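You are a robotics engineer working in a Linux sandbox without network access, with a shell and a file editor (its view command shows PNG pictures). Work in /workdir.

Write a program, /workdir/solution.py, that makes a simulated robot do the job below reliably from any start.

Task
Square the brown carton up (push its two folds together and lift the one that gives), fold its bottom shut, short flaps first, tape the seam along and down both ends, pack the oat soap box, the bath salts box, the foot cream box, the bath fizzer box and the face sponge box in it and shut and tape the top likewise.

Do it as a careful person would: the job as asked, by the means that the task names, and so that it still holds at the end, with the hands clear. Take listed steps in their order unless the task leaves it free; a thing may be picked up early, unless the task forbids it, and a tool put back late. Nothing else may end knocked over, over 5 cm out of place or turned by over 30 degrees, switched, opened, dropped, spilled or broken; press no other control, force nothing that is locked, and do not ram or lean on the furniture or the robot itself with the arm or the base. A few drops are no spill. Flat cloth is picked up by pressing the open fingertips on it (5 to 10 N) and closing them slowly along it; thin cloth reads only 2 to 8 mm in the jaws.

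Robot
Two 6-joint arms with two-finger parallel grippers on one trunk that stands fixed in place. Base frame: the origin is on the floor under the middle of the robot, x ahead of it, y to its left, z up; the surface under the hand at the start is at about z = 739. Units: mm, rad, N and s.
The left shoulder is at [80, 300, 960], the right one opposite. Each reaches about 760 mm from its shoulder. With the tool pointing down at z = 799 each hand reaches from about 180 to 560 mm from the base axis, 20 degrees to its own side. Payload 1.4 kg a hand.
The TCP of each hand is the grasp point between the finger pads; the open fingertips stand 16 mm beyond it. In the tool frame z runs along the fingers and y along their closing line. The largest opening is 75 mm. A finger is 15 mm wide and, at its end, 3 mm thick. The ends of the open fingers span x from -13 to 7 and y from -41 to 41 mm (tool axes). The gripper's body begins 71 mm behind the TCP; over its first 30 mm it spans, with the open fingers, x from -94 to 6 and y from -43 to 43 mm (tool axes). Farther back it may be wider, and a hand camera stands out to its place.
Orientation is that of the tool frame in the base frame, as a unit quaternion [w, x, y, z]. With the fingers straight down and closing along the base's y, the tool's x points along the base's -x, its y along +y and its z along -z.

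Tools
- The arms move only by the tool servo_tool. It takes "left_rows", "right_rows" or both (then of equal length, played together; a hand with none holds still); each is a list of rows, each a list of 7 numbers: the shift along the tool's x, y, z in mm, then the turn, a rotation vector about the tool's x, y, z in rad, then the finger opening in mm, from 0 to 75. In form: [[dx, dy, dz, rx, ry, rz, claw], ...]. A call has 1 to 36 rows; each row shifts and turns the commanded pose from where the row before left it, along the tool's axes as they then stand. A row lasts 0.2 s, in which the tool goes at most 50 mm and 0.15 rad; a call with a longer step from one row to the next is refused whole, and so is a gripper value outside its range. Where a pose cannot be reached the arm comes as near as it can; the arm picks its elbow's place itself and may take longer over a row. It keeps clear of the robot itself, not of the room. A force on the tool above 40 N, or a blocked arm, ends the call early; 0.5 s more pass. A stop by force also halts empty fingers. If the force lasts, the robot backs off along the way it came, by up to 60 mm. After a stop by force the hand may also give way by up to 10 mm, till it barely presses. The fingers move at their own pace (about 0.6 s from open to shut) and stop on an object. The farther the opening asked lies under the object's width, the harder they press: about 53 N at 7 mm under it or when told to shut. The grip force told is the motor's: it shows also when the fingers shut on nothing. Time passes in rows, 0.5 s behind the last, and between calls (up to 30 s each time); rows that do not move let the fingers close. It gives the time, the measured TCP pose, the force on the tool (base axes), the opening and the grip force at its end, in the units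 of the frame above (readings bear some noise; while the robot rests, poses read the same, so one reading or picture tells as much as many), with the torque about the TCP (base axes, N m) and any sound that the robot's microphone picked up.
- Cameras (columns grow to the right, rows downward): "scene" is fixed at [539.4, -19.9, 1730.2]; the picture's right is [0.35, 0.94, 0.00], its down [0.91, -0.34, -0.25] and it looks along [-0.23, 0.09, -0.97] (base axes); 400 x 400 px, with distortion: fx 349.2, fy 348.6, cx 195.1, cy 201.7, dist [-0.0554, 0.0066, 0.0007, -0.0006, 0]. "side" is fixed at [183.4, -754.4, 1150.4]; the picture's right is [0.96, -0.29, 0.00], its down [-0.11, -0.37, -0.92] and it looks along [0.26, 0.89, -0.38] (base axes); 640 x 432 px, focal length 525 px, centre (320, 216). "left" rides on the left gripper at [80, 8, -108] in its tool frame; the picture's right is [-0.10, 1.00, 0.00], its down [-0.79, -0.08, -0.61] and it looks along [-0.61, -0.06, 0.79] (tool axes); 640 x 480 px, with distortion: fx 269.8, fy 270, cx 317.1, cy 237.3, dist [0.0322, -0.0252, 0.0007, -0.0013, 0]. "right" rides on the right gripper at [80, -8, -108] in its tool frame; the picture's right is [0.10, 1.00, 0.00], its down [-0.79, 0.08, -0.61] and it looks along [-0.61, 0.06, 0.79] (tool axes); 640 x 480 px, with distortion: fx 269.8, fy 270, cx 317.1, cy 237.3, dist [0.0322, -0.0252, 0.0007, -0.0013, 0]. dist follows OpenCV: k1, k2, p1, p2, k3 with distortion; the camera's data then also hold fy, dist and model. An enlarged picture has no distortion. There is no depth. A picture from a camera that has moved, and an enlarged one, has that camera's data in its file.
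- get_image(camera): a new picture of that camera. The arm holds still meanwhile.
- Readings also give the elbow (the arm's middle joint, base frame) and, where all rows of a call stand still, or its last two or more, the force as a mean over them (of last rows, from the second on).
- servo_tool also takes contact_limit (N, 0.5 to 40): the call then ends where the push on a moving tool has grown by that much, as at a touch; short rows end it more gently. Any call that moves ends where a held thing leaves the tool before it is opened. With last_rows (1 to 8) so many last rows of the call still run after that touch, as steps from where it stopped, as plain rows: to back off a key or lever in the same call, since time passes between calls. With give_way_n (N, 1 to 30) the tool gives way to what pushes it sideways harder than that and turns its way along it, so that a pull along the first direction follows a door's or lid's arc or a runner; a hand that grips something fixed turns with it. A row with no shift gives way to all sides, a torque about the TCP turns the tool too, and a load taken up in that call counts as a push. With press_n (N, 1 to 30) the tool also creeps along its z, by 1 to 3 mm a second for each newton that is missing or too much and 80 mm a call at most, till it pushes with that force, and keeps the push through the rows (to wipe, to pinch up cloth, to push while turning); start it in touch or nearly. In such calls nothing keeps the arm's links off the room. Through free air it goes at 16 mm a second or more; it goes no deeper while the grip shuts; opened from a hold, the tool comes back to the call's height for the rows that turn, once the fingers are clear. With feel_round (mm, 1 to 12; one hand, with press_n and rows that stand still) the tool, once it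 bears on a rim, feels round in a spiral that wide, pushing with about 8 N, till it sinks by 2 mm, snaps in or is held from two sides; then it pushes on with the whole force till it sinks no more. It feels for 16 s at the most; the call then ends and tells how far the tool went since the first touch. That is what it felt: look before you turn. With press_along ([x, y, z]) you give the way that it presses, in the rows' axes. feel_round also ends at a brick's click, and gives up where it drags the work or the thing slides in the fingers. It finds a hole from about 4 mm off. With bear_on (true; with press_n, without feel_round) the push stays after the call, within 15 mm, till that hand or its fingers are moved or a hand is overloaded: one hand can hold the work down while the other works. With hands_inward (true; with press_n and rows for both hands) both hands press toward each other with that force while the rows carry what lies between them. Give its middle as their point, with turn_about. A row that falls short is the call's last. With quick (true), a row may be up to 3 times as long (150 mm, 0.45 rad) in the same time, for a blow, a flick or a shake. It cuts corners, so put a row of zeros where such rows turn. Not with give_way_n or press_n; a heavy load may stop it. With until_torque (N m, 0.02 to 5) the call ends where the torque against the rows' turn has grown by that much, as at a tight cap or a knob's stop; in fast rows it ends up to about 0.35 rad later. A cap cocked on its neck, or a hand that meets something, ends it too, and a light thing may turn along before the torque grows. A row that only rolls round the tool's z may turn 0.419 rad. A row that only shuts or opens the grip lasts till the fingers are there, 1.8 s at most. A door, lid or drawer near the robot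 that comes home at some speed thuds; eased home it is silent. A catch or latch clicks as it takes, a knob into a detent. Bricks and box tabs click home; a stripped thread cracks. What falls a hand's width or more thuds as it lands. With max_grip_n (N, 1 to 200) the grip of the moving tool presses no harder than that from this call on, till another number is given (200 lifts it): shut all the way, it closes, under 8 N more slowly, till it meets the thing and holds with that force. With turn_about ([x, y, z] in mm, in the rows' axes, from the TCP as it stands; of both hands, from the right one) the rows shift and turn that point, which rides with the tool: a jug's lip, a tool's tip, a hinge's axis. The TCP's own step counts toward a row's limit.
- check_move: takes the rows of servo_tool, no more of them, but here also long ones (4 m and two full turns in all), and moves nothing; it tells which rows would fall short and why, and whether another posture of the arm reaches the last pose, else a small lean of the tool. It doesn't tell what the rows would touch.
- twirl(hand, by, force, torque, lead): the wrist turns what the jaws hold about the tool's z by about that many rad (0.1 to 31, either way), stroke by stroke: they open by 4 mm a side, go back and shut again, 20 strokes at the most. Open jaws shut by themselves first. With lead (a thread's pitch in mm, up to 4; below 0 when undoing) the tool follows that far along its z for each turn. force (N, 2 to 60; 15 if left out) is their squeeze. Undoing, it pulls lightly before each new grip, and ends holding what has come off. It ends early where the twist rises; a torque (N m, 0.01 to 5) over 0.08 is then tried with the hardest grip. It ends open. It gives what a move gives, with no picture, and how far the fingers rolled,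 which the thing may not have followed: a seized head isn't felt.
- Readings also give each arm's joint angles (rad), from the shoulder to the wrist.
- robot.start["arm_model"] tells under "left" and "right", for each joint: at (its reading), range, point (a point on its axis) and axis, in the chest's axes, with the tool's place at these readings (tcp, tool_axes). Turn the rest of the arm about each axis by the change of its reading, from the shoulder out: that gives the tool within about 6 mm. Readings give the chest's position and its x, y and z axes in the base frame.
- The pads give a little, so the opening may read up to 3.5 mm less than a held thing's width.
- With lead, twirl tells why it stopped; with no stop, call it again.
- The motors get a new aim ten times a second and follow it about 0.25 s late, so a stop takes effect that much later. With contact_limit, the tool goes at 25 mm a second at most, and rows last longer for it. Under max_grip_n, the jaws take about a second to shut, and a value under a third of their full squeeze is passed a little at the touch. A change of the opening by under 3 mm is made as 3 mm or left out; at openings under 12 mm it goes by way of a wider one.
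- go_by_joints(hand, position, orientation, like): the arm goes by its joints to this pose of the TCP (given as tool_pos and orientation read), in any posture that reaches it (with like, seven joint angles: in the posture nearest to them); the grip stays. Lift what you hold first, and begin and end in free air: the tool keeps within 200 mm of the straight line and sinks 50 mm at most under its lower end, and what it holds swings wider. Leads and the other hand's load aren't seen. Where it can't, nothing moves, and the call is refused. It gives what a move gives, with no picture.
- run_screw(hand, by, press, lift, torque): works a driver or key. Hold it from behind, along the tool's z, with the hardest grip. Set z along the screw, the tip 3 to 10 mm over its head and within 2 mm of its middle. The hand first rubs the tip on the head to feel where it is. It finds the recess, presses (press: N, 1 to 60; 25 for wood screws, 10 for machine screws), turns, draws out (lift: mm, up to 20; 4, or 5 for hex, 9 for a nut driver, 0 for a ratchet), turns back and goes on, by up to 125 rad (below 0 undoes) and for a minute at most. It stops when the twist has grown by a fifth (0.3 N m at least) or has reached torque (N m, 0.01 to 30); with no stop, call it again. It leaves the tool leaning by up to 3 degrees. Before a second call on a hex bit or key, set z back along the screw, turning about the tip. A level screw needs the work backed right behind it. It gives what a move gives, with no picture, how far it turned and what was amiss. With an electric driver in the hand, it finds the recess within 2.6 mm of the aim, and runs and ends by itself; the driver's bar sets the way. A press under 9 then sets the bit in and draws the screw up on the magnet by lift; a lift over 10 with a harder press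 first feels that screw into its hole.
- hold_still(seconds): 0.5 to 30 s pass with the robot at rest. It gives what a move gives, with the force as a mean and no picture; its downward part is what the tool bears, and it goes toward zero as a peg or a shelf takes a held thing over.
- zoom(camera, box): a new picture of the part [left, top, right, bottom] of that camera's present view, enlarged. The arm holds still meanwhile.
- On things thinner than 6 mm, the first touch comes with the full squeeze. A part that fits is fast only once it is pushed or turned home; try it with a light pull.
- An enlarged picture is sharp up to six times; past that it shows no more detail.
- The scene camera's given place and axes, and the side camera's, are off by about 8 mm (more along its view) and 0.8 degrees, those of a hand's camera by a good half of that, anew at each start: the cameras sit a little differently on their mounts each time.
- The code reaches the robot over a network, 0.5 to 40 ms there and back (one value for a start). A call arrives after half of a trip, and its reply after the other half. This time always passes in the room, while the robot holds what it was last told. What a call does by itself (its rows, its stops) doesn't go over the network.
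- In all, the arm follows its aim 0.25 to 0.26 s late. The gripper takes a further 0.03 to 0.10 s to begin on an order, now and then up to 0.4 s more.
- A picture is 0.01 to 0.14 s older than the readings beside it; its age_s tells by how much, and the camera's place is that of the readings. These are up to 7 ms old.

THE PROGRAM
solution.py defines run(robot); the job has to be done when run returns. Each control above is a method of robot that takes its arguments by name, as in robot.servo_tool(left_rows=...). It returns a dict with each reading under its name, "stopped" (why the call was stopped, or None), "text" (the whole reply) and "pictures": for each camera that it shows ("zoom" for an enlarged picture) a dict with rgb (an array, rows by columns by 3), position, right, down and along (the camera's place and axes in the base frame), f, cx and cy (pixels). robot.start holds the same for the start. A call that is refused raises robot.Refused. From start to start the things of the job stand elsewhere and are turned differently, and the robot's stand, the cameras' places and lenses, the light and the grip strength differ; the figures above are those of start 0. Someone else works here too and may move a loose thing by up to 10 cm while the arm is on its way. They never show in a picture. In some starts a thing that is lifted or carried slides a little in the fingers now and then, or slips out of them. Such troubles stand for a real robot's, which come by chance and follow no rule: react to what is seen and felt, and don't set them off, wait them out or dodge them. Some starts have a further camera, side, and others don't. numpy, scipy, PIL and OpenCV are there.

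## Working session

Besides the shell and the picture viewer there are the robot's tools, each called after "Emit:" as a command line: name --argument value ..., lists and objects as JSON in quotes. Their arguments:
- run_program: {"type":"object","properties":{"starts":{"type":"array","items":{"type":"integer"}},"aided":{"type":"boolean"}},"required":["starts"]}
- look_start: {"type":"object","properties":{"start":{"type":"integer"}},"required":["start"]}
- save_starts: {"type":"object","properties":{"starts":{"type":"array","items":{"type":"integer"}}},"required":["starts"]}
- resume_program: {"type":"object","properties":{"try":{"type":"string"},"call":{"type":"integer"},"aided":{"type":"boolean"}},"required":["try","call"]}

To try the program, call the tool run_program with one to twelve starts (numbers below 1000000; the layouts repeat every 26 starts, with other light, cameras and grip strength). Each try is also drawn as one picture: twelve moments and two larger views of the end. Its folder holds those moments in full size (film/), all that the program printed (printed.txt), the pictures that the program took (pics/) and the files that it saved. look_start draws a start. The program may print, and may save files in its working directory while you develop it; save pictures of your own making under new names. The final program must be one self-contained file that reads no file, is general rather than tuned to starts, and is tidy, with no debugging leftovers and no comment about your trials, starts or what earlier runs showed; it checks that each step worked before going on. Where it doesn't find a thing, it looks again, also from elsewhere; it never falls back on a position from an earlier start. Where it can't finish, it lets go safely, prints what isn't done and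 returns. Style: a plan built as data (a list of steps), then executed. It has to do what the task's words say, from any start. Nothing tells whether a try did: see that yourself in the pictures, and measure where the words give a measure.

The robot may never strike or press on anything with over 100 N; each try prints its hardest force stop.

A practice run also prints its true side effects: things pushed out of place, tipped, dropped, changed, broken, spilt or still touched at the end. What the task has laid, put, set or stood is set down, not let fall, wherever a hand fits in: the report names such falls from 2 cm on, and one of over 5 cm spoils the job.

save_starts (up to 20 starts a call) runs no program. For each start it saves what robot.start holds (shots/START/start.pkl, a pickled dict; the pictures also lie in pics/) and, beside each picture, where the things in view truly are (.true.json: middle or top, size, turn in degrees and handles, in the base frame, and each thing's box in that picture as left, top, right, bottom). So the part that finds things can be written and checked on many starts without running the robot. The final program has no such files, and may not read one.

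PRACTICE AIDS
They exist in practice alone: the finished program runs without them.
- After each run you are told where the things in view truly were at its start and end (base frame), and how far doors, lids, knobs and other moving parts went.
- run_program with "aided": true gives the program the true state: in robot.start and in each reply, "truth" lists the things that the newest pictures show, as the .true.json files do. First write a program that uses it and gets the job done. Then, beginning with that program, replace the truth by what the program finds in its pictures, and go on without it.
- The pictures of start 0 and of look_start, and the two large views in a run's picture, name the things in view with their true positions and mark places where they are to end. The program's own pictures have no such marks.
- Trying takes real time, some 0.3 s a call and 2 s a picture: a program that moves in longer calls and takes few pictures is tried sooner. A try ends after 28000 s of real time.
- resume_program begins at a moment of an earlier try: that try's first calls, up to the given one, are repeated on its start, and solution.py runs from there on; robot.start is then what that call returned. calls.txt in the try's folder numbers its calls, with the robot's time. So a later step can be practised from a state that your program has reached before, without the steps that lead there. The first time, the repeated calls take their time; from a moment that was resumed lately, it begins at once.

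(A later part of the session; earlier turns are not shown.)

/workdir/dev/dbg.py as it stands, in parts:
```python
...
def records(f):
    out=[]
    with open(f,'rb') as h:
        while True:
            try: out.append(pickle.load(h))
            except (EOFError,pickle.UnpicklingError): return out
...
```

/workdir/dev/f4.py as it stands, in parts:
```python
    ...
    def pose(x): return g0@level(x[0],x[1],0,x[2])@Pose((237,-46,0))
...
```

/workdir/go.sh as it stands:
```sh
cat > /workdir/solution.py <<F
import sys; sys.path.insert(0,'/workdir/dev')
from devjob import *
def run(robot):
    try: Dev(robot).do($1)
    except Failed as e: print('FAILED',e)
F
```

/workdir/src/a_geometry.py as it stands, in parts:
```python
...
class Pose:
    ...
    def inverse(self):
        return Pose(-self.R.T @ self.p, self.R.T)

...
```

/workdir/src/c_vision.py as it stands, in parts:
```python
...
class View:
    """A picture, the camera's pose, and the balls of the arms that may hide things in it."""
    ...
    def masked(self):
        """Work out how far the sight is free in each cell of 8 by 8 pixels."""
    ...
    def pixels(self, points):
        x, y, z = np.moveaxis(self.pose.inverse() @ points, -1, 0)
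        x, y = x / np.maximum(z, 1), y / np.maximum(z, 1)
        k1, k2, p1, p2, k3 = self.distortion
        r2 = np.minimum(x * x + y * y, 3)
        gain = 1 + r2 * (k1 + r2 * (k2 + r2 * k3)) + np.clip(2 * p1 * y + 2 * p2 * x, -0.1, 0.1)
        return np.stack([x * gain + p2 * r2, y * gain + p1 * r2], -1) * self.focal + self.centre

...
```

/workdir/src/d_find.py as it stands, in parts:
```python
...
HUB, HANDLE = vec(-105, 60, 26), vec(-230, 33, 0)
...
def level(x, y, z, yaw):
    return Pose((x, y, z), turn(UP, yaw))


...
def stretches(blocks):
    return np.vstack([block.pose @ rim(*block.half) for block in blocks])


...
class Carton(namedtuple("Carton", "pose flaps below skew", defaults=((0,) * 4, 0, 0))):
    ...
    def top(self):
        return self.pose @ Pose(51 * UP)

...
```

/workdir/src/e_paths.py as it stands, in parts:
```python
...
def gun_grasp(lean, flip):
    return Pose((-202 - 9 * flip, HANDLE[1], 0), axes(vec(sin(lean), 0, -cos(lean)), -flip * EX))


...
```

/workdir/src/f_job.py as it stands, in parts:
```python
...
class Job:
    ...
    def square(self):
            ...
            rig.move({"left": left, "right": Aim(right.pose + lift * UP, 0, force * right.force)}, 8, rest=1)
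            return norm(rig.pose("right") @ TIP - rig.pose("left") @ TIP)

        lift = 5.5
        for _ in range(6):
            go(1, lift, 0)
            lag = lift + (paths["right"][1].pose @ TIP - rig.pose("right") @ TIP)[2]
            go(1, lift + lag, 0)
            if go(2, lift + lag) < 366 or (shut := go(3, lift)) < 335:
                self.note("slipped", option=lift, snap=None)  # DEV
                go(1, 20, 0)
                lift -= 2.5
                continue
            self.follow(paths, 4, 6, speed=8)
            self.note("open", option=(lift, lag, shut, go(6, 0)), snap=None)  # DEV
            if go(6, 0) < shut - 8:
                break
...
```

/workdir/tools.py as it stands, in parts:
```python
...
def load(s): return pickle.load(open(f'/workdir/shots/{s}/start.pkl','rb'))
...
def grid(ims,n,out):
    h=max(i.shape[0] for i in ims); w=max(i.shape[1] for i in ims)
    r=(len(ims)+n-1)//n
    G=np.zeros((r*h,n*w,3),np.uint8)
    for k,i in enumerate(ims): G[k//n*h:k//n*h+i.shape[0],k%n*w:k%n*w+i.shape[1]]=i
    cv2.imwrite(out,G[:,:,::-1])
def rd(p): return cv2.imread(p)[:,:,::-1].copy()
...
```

```bash
cd /workdir && cat dev/dbg.py dev/dry3.py && tail -5 runs/060_start4/calls.txt && cat last.sh tools.py
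```

```text
import sys,os,glob,pickle,time,copy; sys.path[:0]=['/workdir/src','/workdir/dev','/workdir']
from c_vision import *
from lib import carton as _carton
np.set_printoptions(precision=1,suppress=True,linewidth=170)
DRY=bool(os.environ.get('DRY'))
def records(f):
    out=[]
    with open(f,'rb') as h:
        while True:
            try: out.append(pickle.load(h))
            except (EOFError,pickle.UnpicklingError): return out
class Spy:
    """wraps the robot: keeps truth, reports odd texts, saves state for resuming"""
    def __init__(s,robot):
        s._r=robot; s.Refused=robot.Refused; s.T={}; s.keep=None; s.start=robot.start; s.n=0
        if 'left_tool_pos' not in s.start: s.start=robot.hold_still(seconds=.5)
        s._note(s.start); s.last=s.start
    def __reduce__(s): return (int,())
    def _note(s,r):
        if r.get('truth'): s.T={**s.T,**{t['name'].replace('brown carton ',''):t for t in r['truth']}}
    @staticmethod
    def key(r): return (r['clock'],*r['left_tool_pos'],*r['right_tool_pos'])
    def saved(s):
        if DRY: return s._r.saved
        key=s.key(s.start)
        if key[0]<1: return None
        for f in sorted(glob.glob('/workdir/runs/*/state3.pkl'))[::-1]:
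            K=[(k,b) for k,b,T in records(f) if -.01<=key[0]-k[0]<35 and np.abs(np.array(k[1:])-key[1:]).max()<1.0]
            if K: return pickle.loads(K[-1][1])
        print('no saved state')
    def save(s,now=False):
        if now and s.keep and not DRY:
            with open('state3.pkl','ab') as f: pickle.dump((s.key(s.last),pickle.dumps(s.keep()),s.T),f)
    def __getattr__(s,n):
        f=getattr(s._r,n)
        def g(**k):
            s.n+=1
            r=f(**k)
            if 'left_tool_pos' in r: s.last=r
            if n=='servo_tool':
                s.T={}
                for l in r['text'].split('\n'):
                    if l and not l.startswith(('left_','right_','clock','chest')) and 'joints allow' not in l and 'stops so far' not in l: print('  >>',l[:250])
            s._note(r); return r
        return g
def true_carton(T,end):
    """Carton from truth; end=-1: z toward the bottom end, +1: toward the top end"""
    from d_find import Carton
    c,R,th,o=_carton(T); z=R[:,1]*end; x=-R[:,0]; e='bottom' if end<0 else 'top'
    names=['left','front','right','back'] if end<0 else ['left','back','right','front']
    return Carton(Pose(c,axes(z,x)),tuple(T.get('%s %s flap'%(n,e),{}).get('now',np.nan) for n in names),90*(end>0),(th-90)*end)
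def st(rig,n='',hands=SIDE):
    if DRY: return
    T=rig.robot.T; o=[n]
    for h in hands: o.append('%s e%s F%s w%.0f'%(h[0].upper(),np.round(rig.pose(h)@rig.arms[h].load.contact-rig.arms[h].aim.pose@rig.arms[h].load.contact).astype(int),np.round(rig.force(h)).astype(int),rig.width(h)))
    try:
        c,R,th,_=_carton(T); o.append('c%s az%d w%d th%.1f'%(np.round(c).astype(int),heading(-R[:,0]),np.degrees(np.arcsin(np.clip(R[2,1],-1,1))),th))
    except Exception: pass
    o.append(' '.join('%s%d'%(''.join(x[0] for x in k.replace('back','kack').split()[:2]),round(T[k]['now'])) for k in sorted(T,key=lambda k:k.split()[::-1]) if 'flap' in k and abs(T[k]['now'])>1))
    print(*o,flush=True)
def snap(rig,n,hands=SIDE,at=None,span=450):
    T={}
    if at is not None and 'side' in rig.cams:
        v=View('side',rig.cams['side'],None); h=min(215,span/2*v.focal[0]/norm(at-v.pose.p)); u,w=np.clip(v.pixels(at),h,v.size-h)
        rig.robot.zoom(camera='side',box=[int(u-h),int(w-h),int(u+h),int(w+h)]); T=rig.robot.T
    rig.robot.get_image(camera='scene'); st(rig,n,hands)
"""dry3.py STARTS(comma) step step ...: offline run from a calibrated survey"""
import sys,os; os.environ['DRY']='1'; sys.path[:0]=['/workdir/dev','/workdir','/workdir/src']
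from devjob import *
import tools,traceback
class Refused(Exception): pass
class Dry:
    Refused=Refused
    def __init__(s,n): s.S=s.start=tools.load(n%26); s.t=0; s.saved=None; s.seen=set()
    def rep(s,**k):
        r=dict(s.S,text='clock:',pictures={},clock=s.t,stopped=None); r.update(k)
        for h,a in s.rig.arms.items():
            P=tool_pose(h,a.joints()); q=Rotation.from_matrix(P.R).as_quat(); F=a.aim.force
            r[h+'_tool_pos']=list(P.p); r[h+'_orientation']=[q[3],*q[:3]]; r[h+'_width']=max(a.aim.grip,22 if a.load.weight>3 else 3); r[h+'_force']=list(-F)
        return r
    def servo_tool(s,**k):
        s.t+=.2*max(len(v) for v in k.values())+.5
        for h,a in s.rig.arms.items():
            m=a.solve(a.aim.pose)[1]; B=[k for k,b in [*enumerate(ROBOT_BLOCKS),*s.rig.blocks.items()] if k not in('carton','table','gun','handle') and block_gap(a.balls(a.joints()),b)[0]<3]
            w=(h,*[f.lineno for f in traceback.extract_stack() if 'f_job' in f.filename])
            if h+'_rows' in k and (m<.01 or B) and w not in s.seen: print('  !',w,'margin %.2f'%m,B); s.seen.add(w)
        return s.rep()
    def hold_still(s,seconds): s.t+=seconds; return s.rep()
    def get_image(s,camera): return s.rep(pictures={camera:s.S['pictures'][camera]})
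    def zoom(s,camera,box): return s.rep(pictures={'zoom':s.S['pictures'][camera]})
class DryJob(Dev):
    def see_flat(s,views=None): s.rig.blocks['carton']=flat_shape(s.flat)[0]
    def see_gun(s,views=None): s.mark_gun()
    def see_gift(s,name,views=None): s.rig.blocks[name]=Block(s.gifts[name],GIFTS[name].size/2)
def world(n):
    f='/workdir/cal/w%d.pkl'%n
    if not os.path.exists(f):
        V,T,e,z,m=pickle.load(open('/workdir/cal/%d.pkl'%n,'rb')); tb=find_table(V,z); P=lambda k:level(*T[k]['centre'],T[k]['yaw'])
        B={'table':tb,'leaflet':find_leaflet(V[1:4]+V[10:12]+V[18:],tb),'wall':Block(tb.pose@Pose((0,tb.half[1]+200,0)),vec(1500,200,1500))}
        for k in ('gift tray','tape tray'): B[k]=Block(P(k),vec(*T[k]['size'])/2)
        G=T['red tape gun']; gun=level(*G['handles'][0],G['yaw'])@Pose((233,-33,0))
        pickle.dump((B,dict(table=tb,height=z,gun=gun,gun_home=gun,gifts={k:P(k) for k in GIFTS},flat=P('brown carton')@Pose((75,0,z+7-T['brown carton']['centre'][2])))),open(f,'wb'))
    return pickle.load(open(f,'rb'))
def job(n):
    j=DryJob(Dry(n)); j.rig.blocks,d=world(n); j.__dict__.update(d); j.see_flat(); j.see_gun()
    for k in GIFTS: j.see_gift(k)
    for a in j.rig.arms.values(): a.aim=Aim(a.pose_at(PARKED),75); a.command=a.aim.pose
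    return j
if __name__=='__main__':
    for n in map(int,sys.argv[1].split(',')):
        print('#####',n); j=job(n)
        try: j.do(*[tuple(a.split(':')) for a in sys.argv[2:]])
        except Failed as e: print('FAILED',e,[f.lineno for f in traceback.extract_tb(e.__traceback__) if 'f_job' in f.filename])
def why(rig,paths,ignore=('carton','table')):
    for h,P in paths.items():
        o=[]
        for a in P:
            q,m=rig.arms[h].solve(a.pose); b=rig.arms[h].balls(q,a.grip); lim=np.minimum(q-JOINT_LOW,JOINT_HIGH-q)
            C=[(m-.05,'j%d'%lim.argmin() if lim.min()<=m else 'reach')]+[(block_gap(b[:,6:],k)[0]/25,'near%d'%i) for i,k in enumerate(a.near)]+[(block_gap(b,k)[0]/60,str(n)[:6]) for n,k in [*enumerate(ROBOT_BLOCKS),*rig.blocks.items()] if n not in ignore]
            o.append('%.2f:%s'%min(C))
        print('   ',h,*o)
115 251.8 s servo_tool
116 251.8 s zoom
117 251.8 s get_image
118 251.9 s get_image
119 252.9 s hold_still
#!/bin/bash
# usage: last.sh ncols scale [pattern]
D=$(ls -d /workdir/runs/* | sort -V | tail -1); echo $D
python3 /workdir/tools.py $1 $2 $(ls $D/pics/*.png | grep -v '/000_' | grep -E "${3:-.}")
import json,pickle,cv2,numpy as np
def load(s): return pickle.load(open(f'/workdir/shots/{s}/start.pkl','rb'))
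def truth(s):
    T={}
    for c in ['side','left','right','scene']:
        try: d=json.load(open(f'/workdir/shots/{s}/pics/000_{c}.true.json'))
        except Exception: continue
        for t in d['things']: T[t['name']]=t
    return T
def grid(ims,n,out):
    h=max(i.shape[0] for i in ims); w=max(i.shape[1] for i in ims)
    r=(len(ims)+n-1)//n
    G=np.zeros((r*h,n*w,3),np.uint8)
    for k,i in enumerate(ims): G[k//n*h:k//n*h+i.shape[0],k%n*w:k%n*w+i.shape[1]]=i
    cv2.imwrite(out,G[:,:,::-1])
def rd(p): return cv2.imread(p)[:,:,::-1].copy()
if __name__=='__main__':
    import sys
    n=int(sys.argv[1]); sc=float(sys.argv[2])
    ims=[]
    for p in sys.argv[3:]:
        i=rd(p); i=cv2.resize(i,None,fx=sc,fy=sc,interpolation=cv2.INTER_AREA if sc<1 else cv2.INTER_CUBIC)
        cv2.putText(i,p.split('/')[-1][:-4],(3,14),0,0.5,(255,255,0),1); ims.append(i)
    grid(ims,n,'/workdir/v/a.png')
```

```bash
cd /workdir && sed -i 's/if go(2, lift + lag) < 366 or/if go(2, lift + lag) < 350 or/' src/f_job.py && sh go.sh "'fold_long','turn_gun','tape','tape2'" && time python3 dev/dry3.py 4 slide_flat square stand fold_short fold_long turn_gun tape tape2
```

```text
##### 4
== slide_flat  (clock 0.5)
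  station 0.16 (416 -179 -101 0) cpu0
  moving the flat carton 0.67 (180 0 25 10) cpu0
== square  (clock 11.5)
  touch  (30 0.2 0) cpu0
  open  (5.5 1.14e-13 376 359) cpu0
== stand  (clock 55.0)
  station 0.14 (430 -105 103 0) cpu1
  standing the carton up 0.24 (left 60 1) cpu2
== fold_short  (clock 77.5)
  station 0.24 (430 -105 103 0) cpu2
  the short flaps 0.24 (30) cpu2
== fold_long  (clock 120.5)
  station 0.25 (430 -105 103 0) cpu2
  a long flap 0.64 (left ([-0.1  0.9 -0.5] 65.1)) cpu2
  a long flap 0.46 (left ([ 0.2 -0.8 -0.5] 63.9)) cpu3
== turn_gun  (clock 182.6)
  turn gun 0.44 (50 0) cpu3
== tape  (clock 198.8)
== tape2  (clock 214.6)
real	0m4.448s
user	0m5.156s
sys	0m0.169s
```

Emit:
resume_program --try "060_start4" --call 119 --aided true

```text
start 4: the program ran to its end; ended at 381 s after 82 calls; force stops 0; side effects: parcel gun is still touched; picture: runs/061_start4/film.png
truly, at the start (base frame, mm): brown carton middle [420.0, -104.0, 738.0], turned -93.0 degrees; oat soap box middle [530.0, 124.0, 759.0], turned 3.0 degrees; brown carton inside top [375.0, -101.0, 815.0], turned -93.0 degrees; bath salts box middle [524.0, 213.0, 762.0], turned 8.0 degrees; foot cream box middle [625.0, 177.0, 759.0], turned -83.0 degrees; bath fizzer box middle [709.0, 139.0, 763.0], turned -89.0 degrees; face sponge box middle [699.0, 228.0, 758.0], turned -80.0 degrees; brown carton left bottom flap middle [337.0, -64.0, 745.0], turned to 0.0 degrees (shut 90.0, open 0.0); brown carton front bottom flap middle [331.0, -99.0, 738.0], turned to 0.0 degrees (shut 90.0, open 0.0); brown carton left wall middle [422.0, -69.0, 745.0], turned to 2.0 degrees (shut 90.0, open 0.0); brown carton back bottom flap middle [322.0, -248.0, 747.0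], turned to 0.0 degrees (shut 90.0, open 0.0); brown carton back wall middle [411.0, -254.0, 747.0], turned to 178.0 degrees (shut 90.0, open 0.0); brown carton right bottom flap middle [324.0, -283.0, 741.0], turned to -0.0 degrees (shut 90.0, open 0.0); brown carton left top flap middle [507.0, -74.0, 745.0], turned to 0.0 degrees (shut 90.0, open 0.0); brown carton front top flap middle [508.0, -109.0, 738.0], turned to 0.0 degrees (shut 90.0, open 0.0); brown carton right wall middle [409.0, -289.0, 741.0], turned to 2.0 degrees (shut 90.0, open 0.0)
truly, at the end (base frame, mm): brown carton middle [279.0, 169.0, 863.0], turned -73.0 degrees; oat soap box middle [530.0, 124.0, 759.0], turned 3.0 degrees; brown carton inside top [352.0, 192.0, 907.0], turned -73.0 degrees; bath salts box middle [524.0, 213.0, 762.0], turned 8.0 degrees; foot cream box middle [625.0, 177.0, 759.0], turned -83.0 degrees; bath fizzer box middle [709.0, 139.0, 763.0], turned -89.0 degrees; face sponge box middle [699.0, 228.0, 758.0], turned -80.0 degrees; red tape gun middle [340.0, 142.0, 1002.0], turned -73.0 degrees; brown carton front bottom flap middle [313.0, 180.0, 927.0], turned to 69.1 degrees (shut 90.0, open 0.0); brown carton back bottom flap middle [398.0, 201.0, 937.0], turned to 52.3 degrees (shut 90.0, open 0.0); brown carton left bottom flap middle [330.0, 260.0, 910.0], turned to 89.0 degrees (shut 90.0, open 0.0); brown carton right bottom flap middle [376.0, 120.0, 911.0], turned to 88.4 degrees (shut 90.0, open 0.0); brown carton back wall middle [427.0, 210.0, 863.0], turned to 91.7 degrees (shut 90.0, open 0.0); brown carton left wall middle [320.0, 297.0, 863.0], turned to 88.3 degrees (shut 90.0, open 0.0); brown carton right wall middle [386.0, 83.0, 863.0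], turned to 88.3 degrees (shut 90.0, open 0.0); brown carton front top flap middle [284.0, 171.0, 774.0], turned to 7.5 degrees (shut 90.0, open 0.0)
truly, parts that move: brown carton left bottom flap turns from 90 (shut) to 0 (open) degrees: 0 at the start, 0 to 144.4 on the way, 89 at the end; brown carton front bottom flap turns from 90 (shut) to 0 (open) degrees: 0 at the start, 0 to 90.3 on the way, 69.1 at the end; brown carton left wall turns from 90 (shut) to 0 (open) degrees: 2 at the start, 2 to 135 on the way, 88.3 at the end; brown carton back bottom flap turns from 90 (shut) to 0 (open) degrees: 0 at the start, -12.7 to 90.3 on the way, 52.3 at the end; brown carton back wall turns from 90 (shut) to 0 (open) degrees: 178 at the start, 45 to 178 on the way, 91.7 at the end; brown carton right bottom flap turns from 90 (shut) to 0 (open) degrees: -0 at the start, -0 to 145.3 on the way, 88.4 at the end; brown carton left top flap turns from 90 (shut) to 0 (open) degrees: 0 at the start, 0 to 0.1 on the way, 0.1 at the end; brown carton front top flap turns from 90 (shut) to 0 (open) degrees: 0 at the start, -0.6 to 8.1 on the way, 7.5 at the end
== fold_long  (clock 253.9)
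  station 0.19 (392 -67.5 102 0) 
  a long flap 0.39 (left ([ 0.   0.7 -0.7] 58)) 
#4 long L e[0 0 2] F[-1  0  9] w0 c[433 -63 863] az103 w-89 th89.6 fb60 lb88 rb88
seen c[443 -55 863] az100 w-89 th87.5 fb34 lb88 rb88
  a long flap 0.41 (left ([ 0.2 -0.8 -0.5] 63.9)) 
#16 long L e[4 8 0] F[ 4  0 12] w0 c[412 -60 861] az99 w-88 th88.1 kb67 fb56 lb89 rb89
seen c[390 -58 863] az102 w-89 th88.5 kb39 fb34 lb87 rb88
== turn_gun  (clock 311.2)
  turn gun 0.43 (50 0) 
#29 gun R e[ 0  1 -3] F[ 0 -2 -5] w22 c[389 -58 862] az102 w-89 th88.5 kb39 fb34 lb87 rb88
== tape  (clock 331.5)
#43 gun R e[2 0 1] F[-1  1 -6] w22 c[389 -58 862] az102 w-89 th88.5 kb39 fb34 lb87 rb88
#47 held L e[-6  5 -4] F[-1  0 18] w50 R e[2 1 0] F[ 0  0 -5] w22 c[391 -57 863] az102 w-89 th88.7 kb90 fb90 lb90 rb91
seen c[391 -57 863] az102 w-89 th88.7 kb90 fb90 lb90 rb91
== tape2  (clock 349.1)
#56 ready L e[-6  5 -4] F[-1 -1 18] w50 R e[6 5 8] F[ 0  0 -4] w22 c[391 -57 863] az102 w-89 th88.7 kb90 fb90 lb90 rb91 ft7
#59 wall1 L e[-6  5 -4] F[-1  0 18] w50 R e[4 4 8] F[-1 -2 -2] w22 c[391 -57 863] az102 w-89 th88.7 kb90 fb90 lb90 rb91 ft7
#62 half L e[-7  6 -4] F[-1  0 18] w50 R e[ -25 -112  -41] F[ 2 -8 -4] w22 c[389 -56 863] az102 w-89 th88.9 kb90 fb90 lb90 rb91 ft7
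#67 7 R e[ -8  -4 -21] F[-1 -2 -4] w22 c[365 119 863] az103 w-89 th88.3 kb52 fb53 lb88 rb88
#70 8 R e[  0   8 -19] F[-2 -3 -4] w22 c[353 190 863] az106 w-89 th88.3 kb52 fb53 lb88 rb88
#73 9 R e[-1 -6  2] F[-1 -6 -5] w22 c[353 190 863] az106 w-89 th88.3 kb52 fb53 lb88 rb88
#76 10 R e[ -1 -10   8] F[ 0 -2 -4] w22 c[353 190 863] az106 w-89 th88.3 kb52 fb53 lb88 rb88
#79 11 R e[ -3 -25  36] F[ 0 -1  0] w22 c[353 190 863] az106 w-89 th88.3 kb52 fb69 lb89 rb88 ft8
```

```bash
cd /workdir && ls runs/061_start4/pics/*.png | tr '\n' ' ' | sed 's#runs/061_start4/pics/##g'; ./last.sh 4 0.55 zoom; sed -n '115,205p' runs/061_start4/calls.txt | tr '\n' ';'
```

```text
152_zoom.png 153_scene.png 159_zoom.png 160_left.png 161_right.png 165_zoom.png 166_scene.png 172_zoom.png 173_left.png 174_right.png 179_zoom.png 180_scene.png 187_right.png 188_zoom.png 194_zoom.png 195_scene.png 198_zoom.png 199_scene.png 200_zoom.png 201_left.png 204_left.png 205_right.png 206_zoom.png 207_zoom.png 208_scene.png 210_zoom.png 211_scene.png 213_zoom.png 214_scene.png 218_zoom.png 219_scene.png 221_zoom.png 222_scene.png 224_zoom.png 225_scene.png 227_zoom.png 228_scene.png 230_zoom.png 231_scene.png /workdir/runs/061_start4
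115 251.8 s servo_tool;116 251.8 s zoom;117 251.8 s get_image;118 251.9 s get_image;119 252.9 s hold_still;120 253.9 s hold_still;121 255.5 s servo_tool;122 257.6 s servo_tool;123 262.0 s servo_tool;124 262.0 s zoom;125 262.0 s get_image;126 272.5 s hold_still;127 274.6 s servo_tool;128 276.8 s servo_tool;129 278.4 s servo_tool;130 278.4 s zoom;131 278.4 s get_image;132 278.4 s get_image;133 280.0 s servo_tool;134 286.0 s servo_tool;135 290.3 s servo_tool;136 290.3 s zoom;137 290.3 s get_image;138 300.8 s hold_still;139 303.0 s servo_tool;140 306.8 s servo_tool;141 310.1 s servo_tool;142 310.1 s zoom;143 310.1 s get_image;144 310.2 s get_image;145 311.2 s hold_still;146 315.6 s servo_tool;147 318.9 s servo_tool;148 320.2 s servo_tool;149 320.2 s zoom;150 320.2 s get_image;151 322.6 s servo_tool;152 323.7 s servo_tool;153 325.0 s servo_tool;154 326.9 s servo_tool;155 328.2 s servo_tool;156 330.0 s servo_tool;157 330.0 s get_image;158 330.0 s zoom;159 331.5 s hold_still;160 337.9 s servo_tool;161 341.2 s servo_tool;162 342.5 s servo_tool;163 342.5 s zoom;164 342.5 s get_image;165 344.5 s servo_tool;166 348.0 s servo_tool;167 348.0 s zoom;168 348.0 s get_image;169 348.0 s zoom;170 348.1 s get_image;171 349.1 s hold_still;172 355.5 s servo_tool;173 355.5 s get_image;174 355.5 s get_image;175 355.5 s zoom;176 355.5 s zoom;177 355.6 s get_image;178 357.0 s servo_tool;179 357.0 s zoom;180 357.0 s get_image;181 362.7 s servo_tool;182 362.8 s zoom;183 362.8 s get_image;184 364.3 s servo_tool;185 367.8 s servo_tool;186 372.2 s servo_tool;187 372.2 s zoom;188 372.2 s get_image;189 376.3 s servo_tool;190 376.3 s zoom;191 376.4 s get_image;192 377.3 s servo_tool;193 377.3 s zoom;194 377.3 s get_image;195 378.2 s servo_tool;196 378.2 s zoom;197 378.2 s get_image;198 380.4 s servo_tool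;199 380.4 s zoom;200 380.4 s get_image;201 381.4 s hold_still;
```

View /workdir/v/a.png

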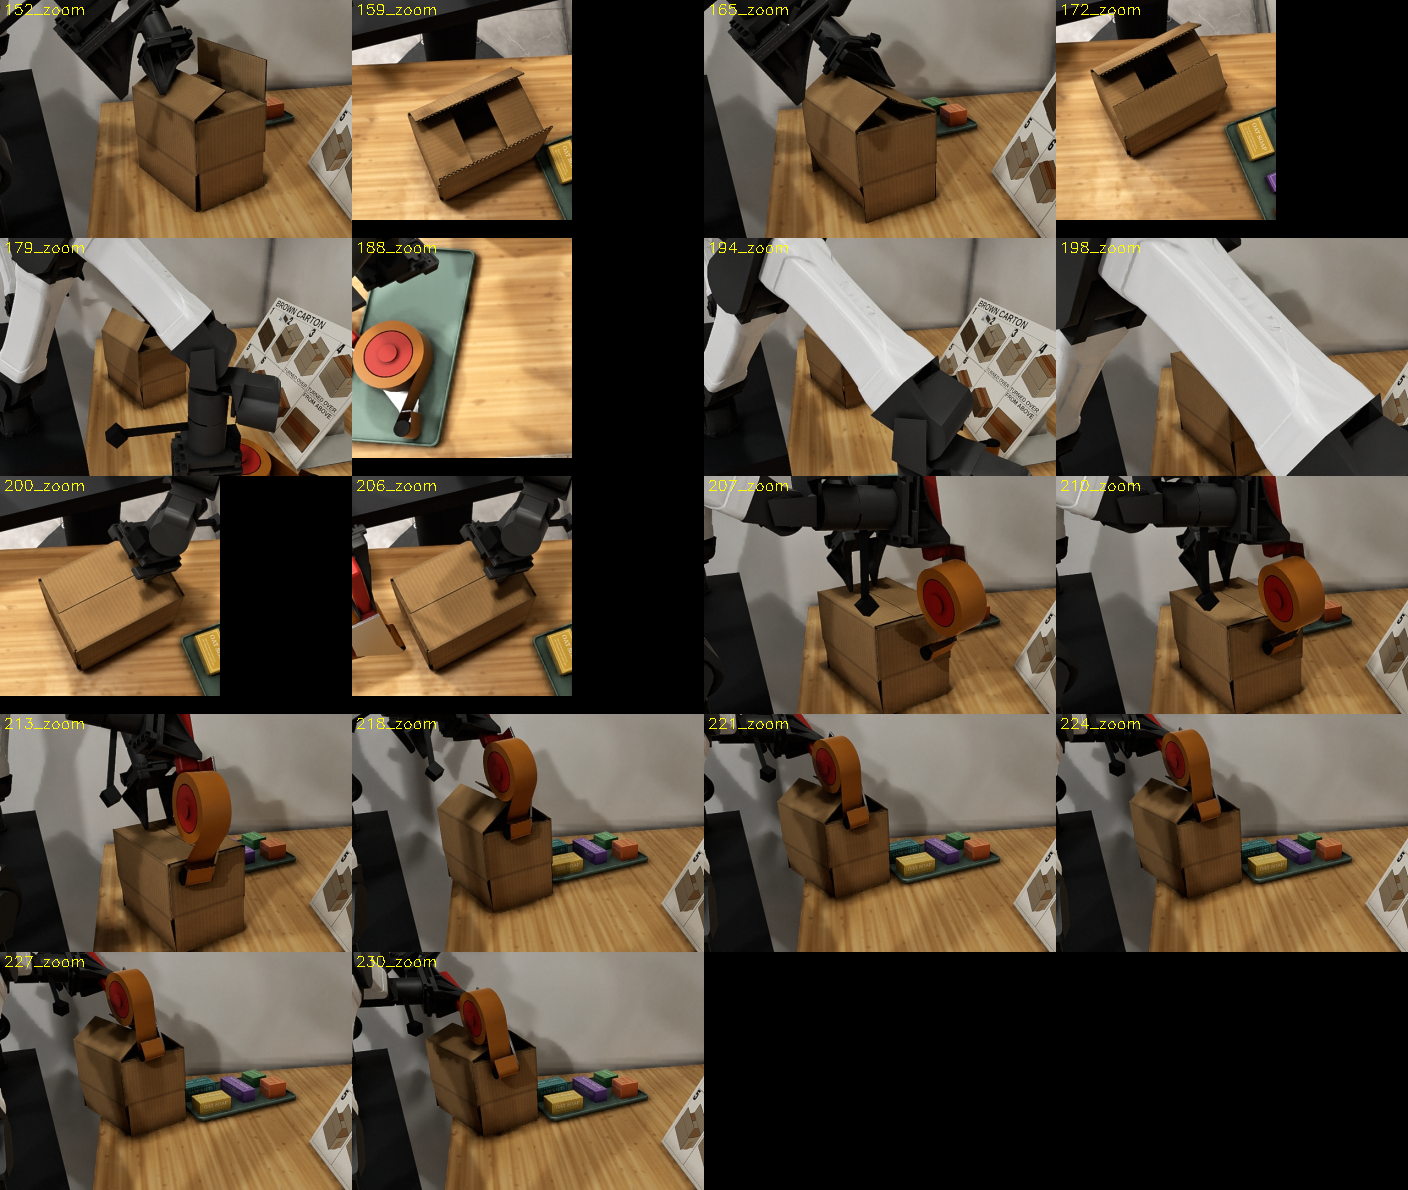

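```bash
cd /workdir && python3 tools.py 3 0.9 runs/061_start4/pics/{204_left,205_right,207_zoom,210_zoom,213_zoom,214_scene}.png
```

```text
(no output)
```

View /workdir/v/a.png

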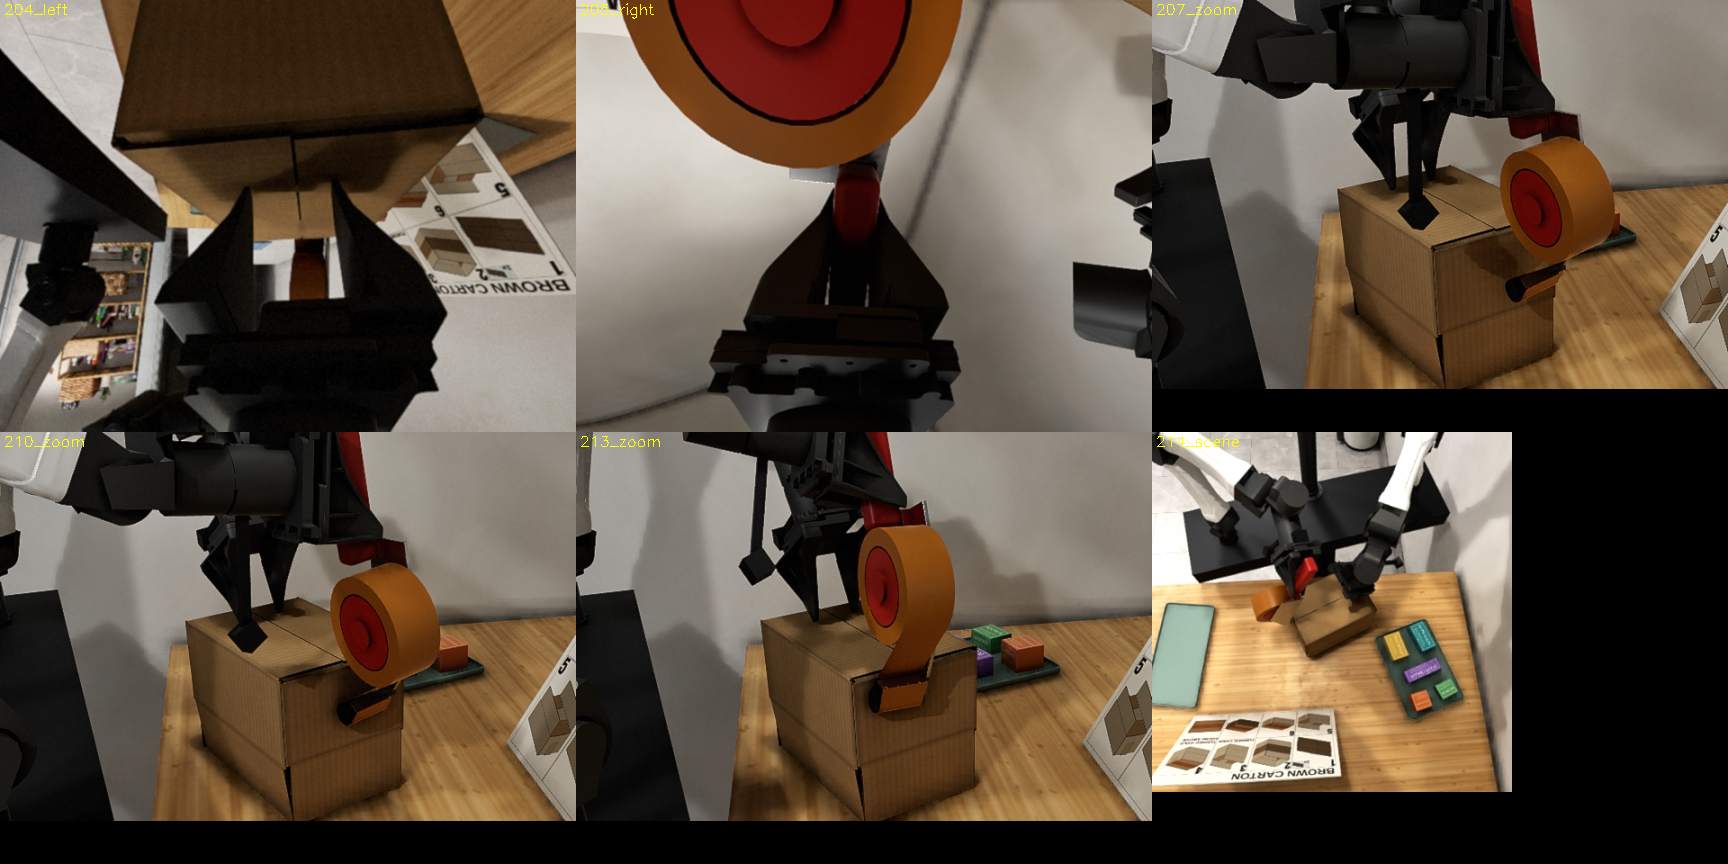

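```bash
cd /workdir && cat dev/f3.py && cat > /tmp/a.py <<'E'
import sys; sys.path.insert(0,'/workdir/dev')
from devjob import *
R=records('/workdir/runs/061_start4/views.pkl')
for r in R: print(r[0],[v.camera for v in r[1]],[k for k in r[2] if 'gun' in k or 'tape' in k])
what,views,T,carton,height,blocks,hands=R[-1]
print(T.get('red tape gun'))
g=hands['right']@gun_grasp(8,-1).inverse()
print(g.p,g.R.round(2),g@(-233,33,0),carton.top.inverse()@g.p)
E
python3 /tmp/a.py
```

```text
import sys; sys.path.insert(0,'/workdir/dev')
from dbg import *
from d_find import *
import tools
def draw(v,blocks,im=None,k=1,col=(0,255,255)):
    im=cv2.resize(v.rgb,None,fx=k,fy=k,interpolation=cv2.INTER_CUBIC) if im is None else im; E=stretches(blocks)
    for a,b in (v.pixels(E[in_sight(v,E.mean(1),blocks)])+.5)*k-.5: cv2.line(im,tuple(np.int32((a*.8+b*.2)*16)),tuple(np.int32((b*.8+a*.2)*16)),col,1,cv2.LINE_AA,4)
    return im
def crop(v,blocks,size=320,pad=12):
    P=v.pixels(stretches(blocks)).reshape(-1,2); c=(P.min(0)+P.max(0))/2; h=np.ptp(P,axis=0).max()/2+pad; k=min(5,size/2/h)
    return cv2.getRectSubPix(draw(v,blocks,k=k),(size,size),tuple(map(float,c*k)))
if __name__=='__main__':
  ims=[]
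  for s in map(int,sys.argv[1:]):
    V,T,e,z,m=pickle.load(open('cal/%d.pkl'%s,'rb')); t0=time.time()
    tb=find_table(V,z); o='%d table %d %s %.1fs'%(s,heading(tb.pose.R[:,0]),2*tb.half[:2],time.time()-t0)
    for n,g in GIFTS.items():
        p,l=spot(V,g.tint,tb,7+g.size[2]/2,30)
        P,q=Tracer(V[1:],g.tint).locate(solid(g.size),Pose(p),42,range(0,180,10))
        o+=' | %.1f %.1f %s %.0f'%(l,q,(P.p-T[n]['centre'])[:2].round().astype(int),wrap(heading(P.R[:,0])-T[n]['yaw'],90 if 'fizz' in n else 180))
    p,l=spot(V,RED,tb,65,50); c=Pose((102,-70,-29))
    P,q=Tracer(V[1:],RED).locate(lambda P:gun_shape(P@c),Pose(p),18,range(0,360,3)); P=P@c; G=T['red tape gun']
    print(o,'| gun %.1f %.1f'%(l,q),(P@(-237,46,0)-G['handles'][0]).round(),round(heading(P.R[:,0])-G['yaw'],1),'%.0fs'%(time.time()-t0))
    ims+=[crop(v,gun_shape(P),400) for v in (V[1],V[18],V[19])]
  tools.grid(ims[:6],3,'v/a.png')
carton ['scene', 'left', 'right'] []
carton ['scene', 'left', 'right'] []
carton ['scene', 'left'] ['red tape gun', 'tape tray']
ready ['left', 'right', 'scene'] ['red tape gun']
{'name': 'red tape gun', 'centre': [433.0, -245.0, 1010.0], 'size': [307.0, 125.0, 58.0], 'yaw': -21.0, 'tilt': 97, 'foot_top_z': [850.0, 1170.0], 'handles': [[417.0, -224.0, 1101.0]]}
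[ 433.9 -204.8  864.3] [[ 0.1  0.2 -1. ]
 [-0.1 -1.  -0.2]
 [-1.   0.1 -0. ]] [ 429.6 -220.4 1099. ] [-152.7   -7.3  -50.7]
```

```bash
cd /workdir && cat > dev/ov.py <<'E'
import sys,json; sys.path.insert(0,'/workdir/dev')
from devjob import *
from f3 import draw,crop
import tools
def pic(path):
    d=json.load(open(path.replace('.png','.json'))); d=d.get('camera',d); d['rgb']=tools.rd(path)
    return View('x',d,np.array([[0,0,-5000,1.]])).masked()
def ring(pose,r,n=24): return [Block(pose@level(0,0,0,a)@Pose(r*EX),r*np.pi/n*EY) for a in np.arange(n)*360/n]
def gun_model(g):
    return [Block(g@Pose(HANDLE),vec(62,9.7,14.5))]+ring(g@Pose(HUB),34.5)+ring(g@Pose(HUB*(1,1,.92)),54)+ring(g@Pose(HUB*(1,1,-.92)),54)+ring(g@Pose(26*UP),12,10)+ring(g@Pose(-26*UP),12,10)
def wire(v,blocks,im=None,k=1,col=(0,255,255)):
    im=cv2.resize(v.rgb,None,fx=k,fy=k,interpolation=cv2.INTER_CUBIC) if im is None else im
    for a,b in (v.pixels(stretches(blocks))+.5)*k-.5: cv2.line(im,tuple(np.int32(a*16)),tuple(np.int32(b*16)),col,1,cv2.LINE_AA,4)
    return im
E
cat runs/061_start4/pics/207_zoom.json; echo; cat > /tmp/a.py <<'E'
import sys; sys.path.insert(0,'/workdir/dev')
from ov import *
what,views,T,carton,height,blocks,hands=records('/workdir/runs/061_start4/views.pkl')[-1]
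g=hands['right']@gun_grasp(8,-1).inverse()
V=views[1:]+[pic('runs/061_start4/pics/207_zoom.png')]
tools.grid([wire(v,[Block(carton.pose,vec(114,79,54))],wire(v,gun_model(g)),col=(255,0,255)) for v in V],3,'v/a.png')
E
python3 /tmp/a.py
```

```text
{"position": [143.9, -859.1, 1218.4], "right": [0.9114, -0.4115, 0.0], "down": [-0.1718, -0.3805, -0.9087], "along": [0.3739, 0.8282, -0.4175], "f": 858.1, "cx": 420.5, "cy": 286.4, "age_s": 0.033}
```

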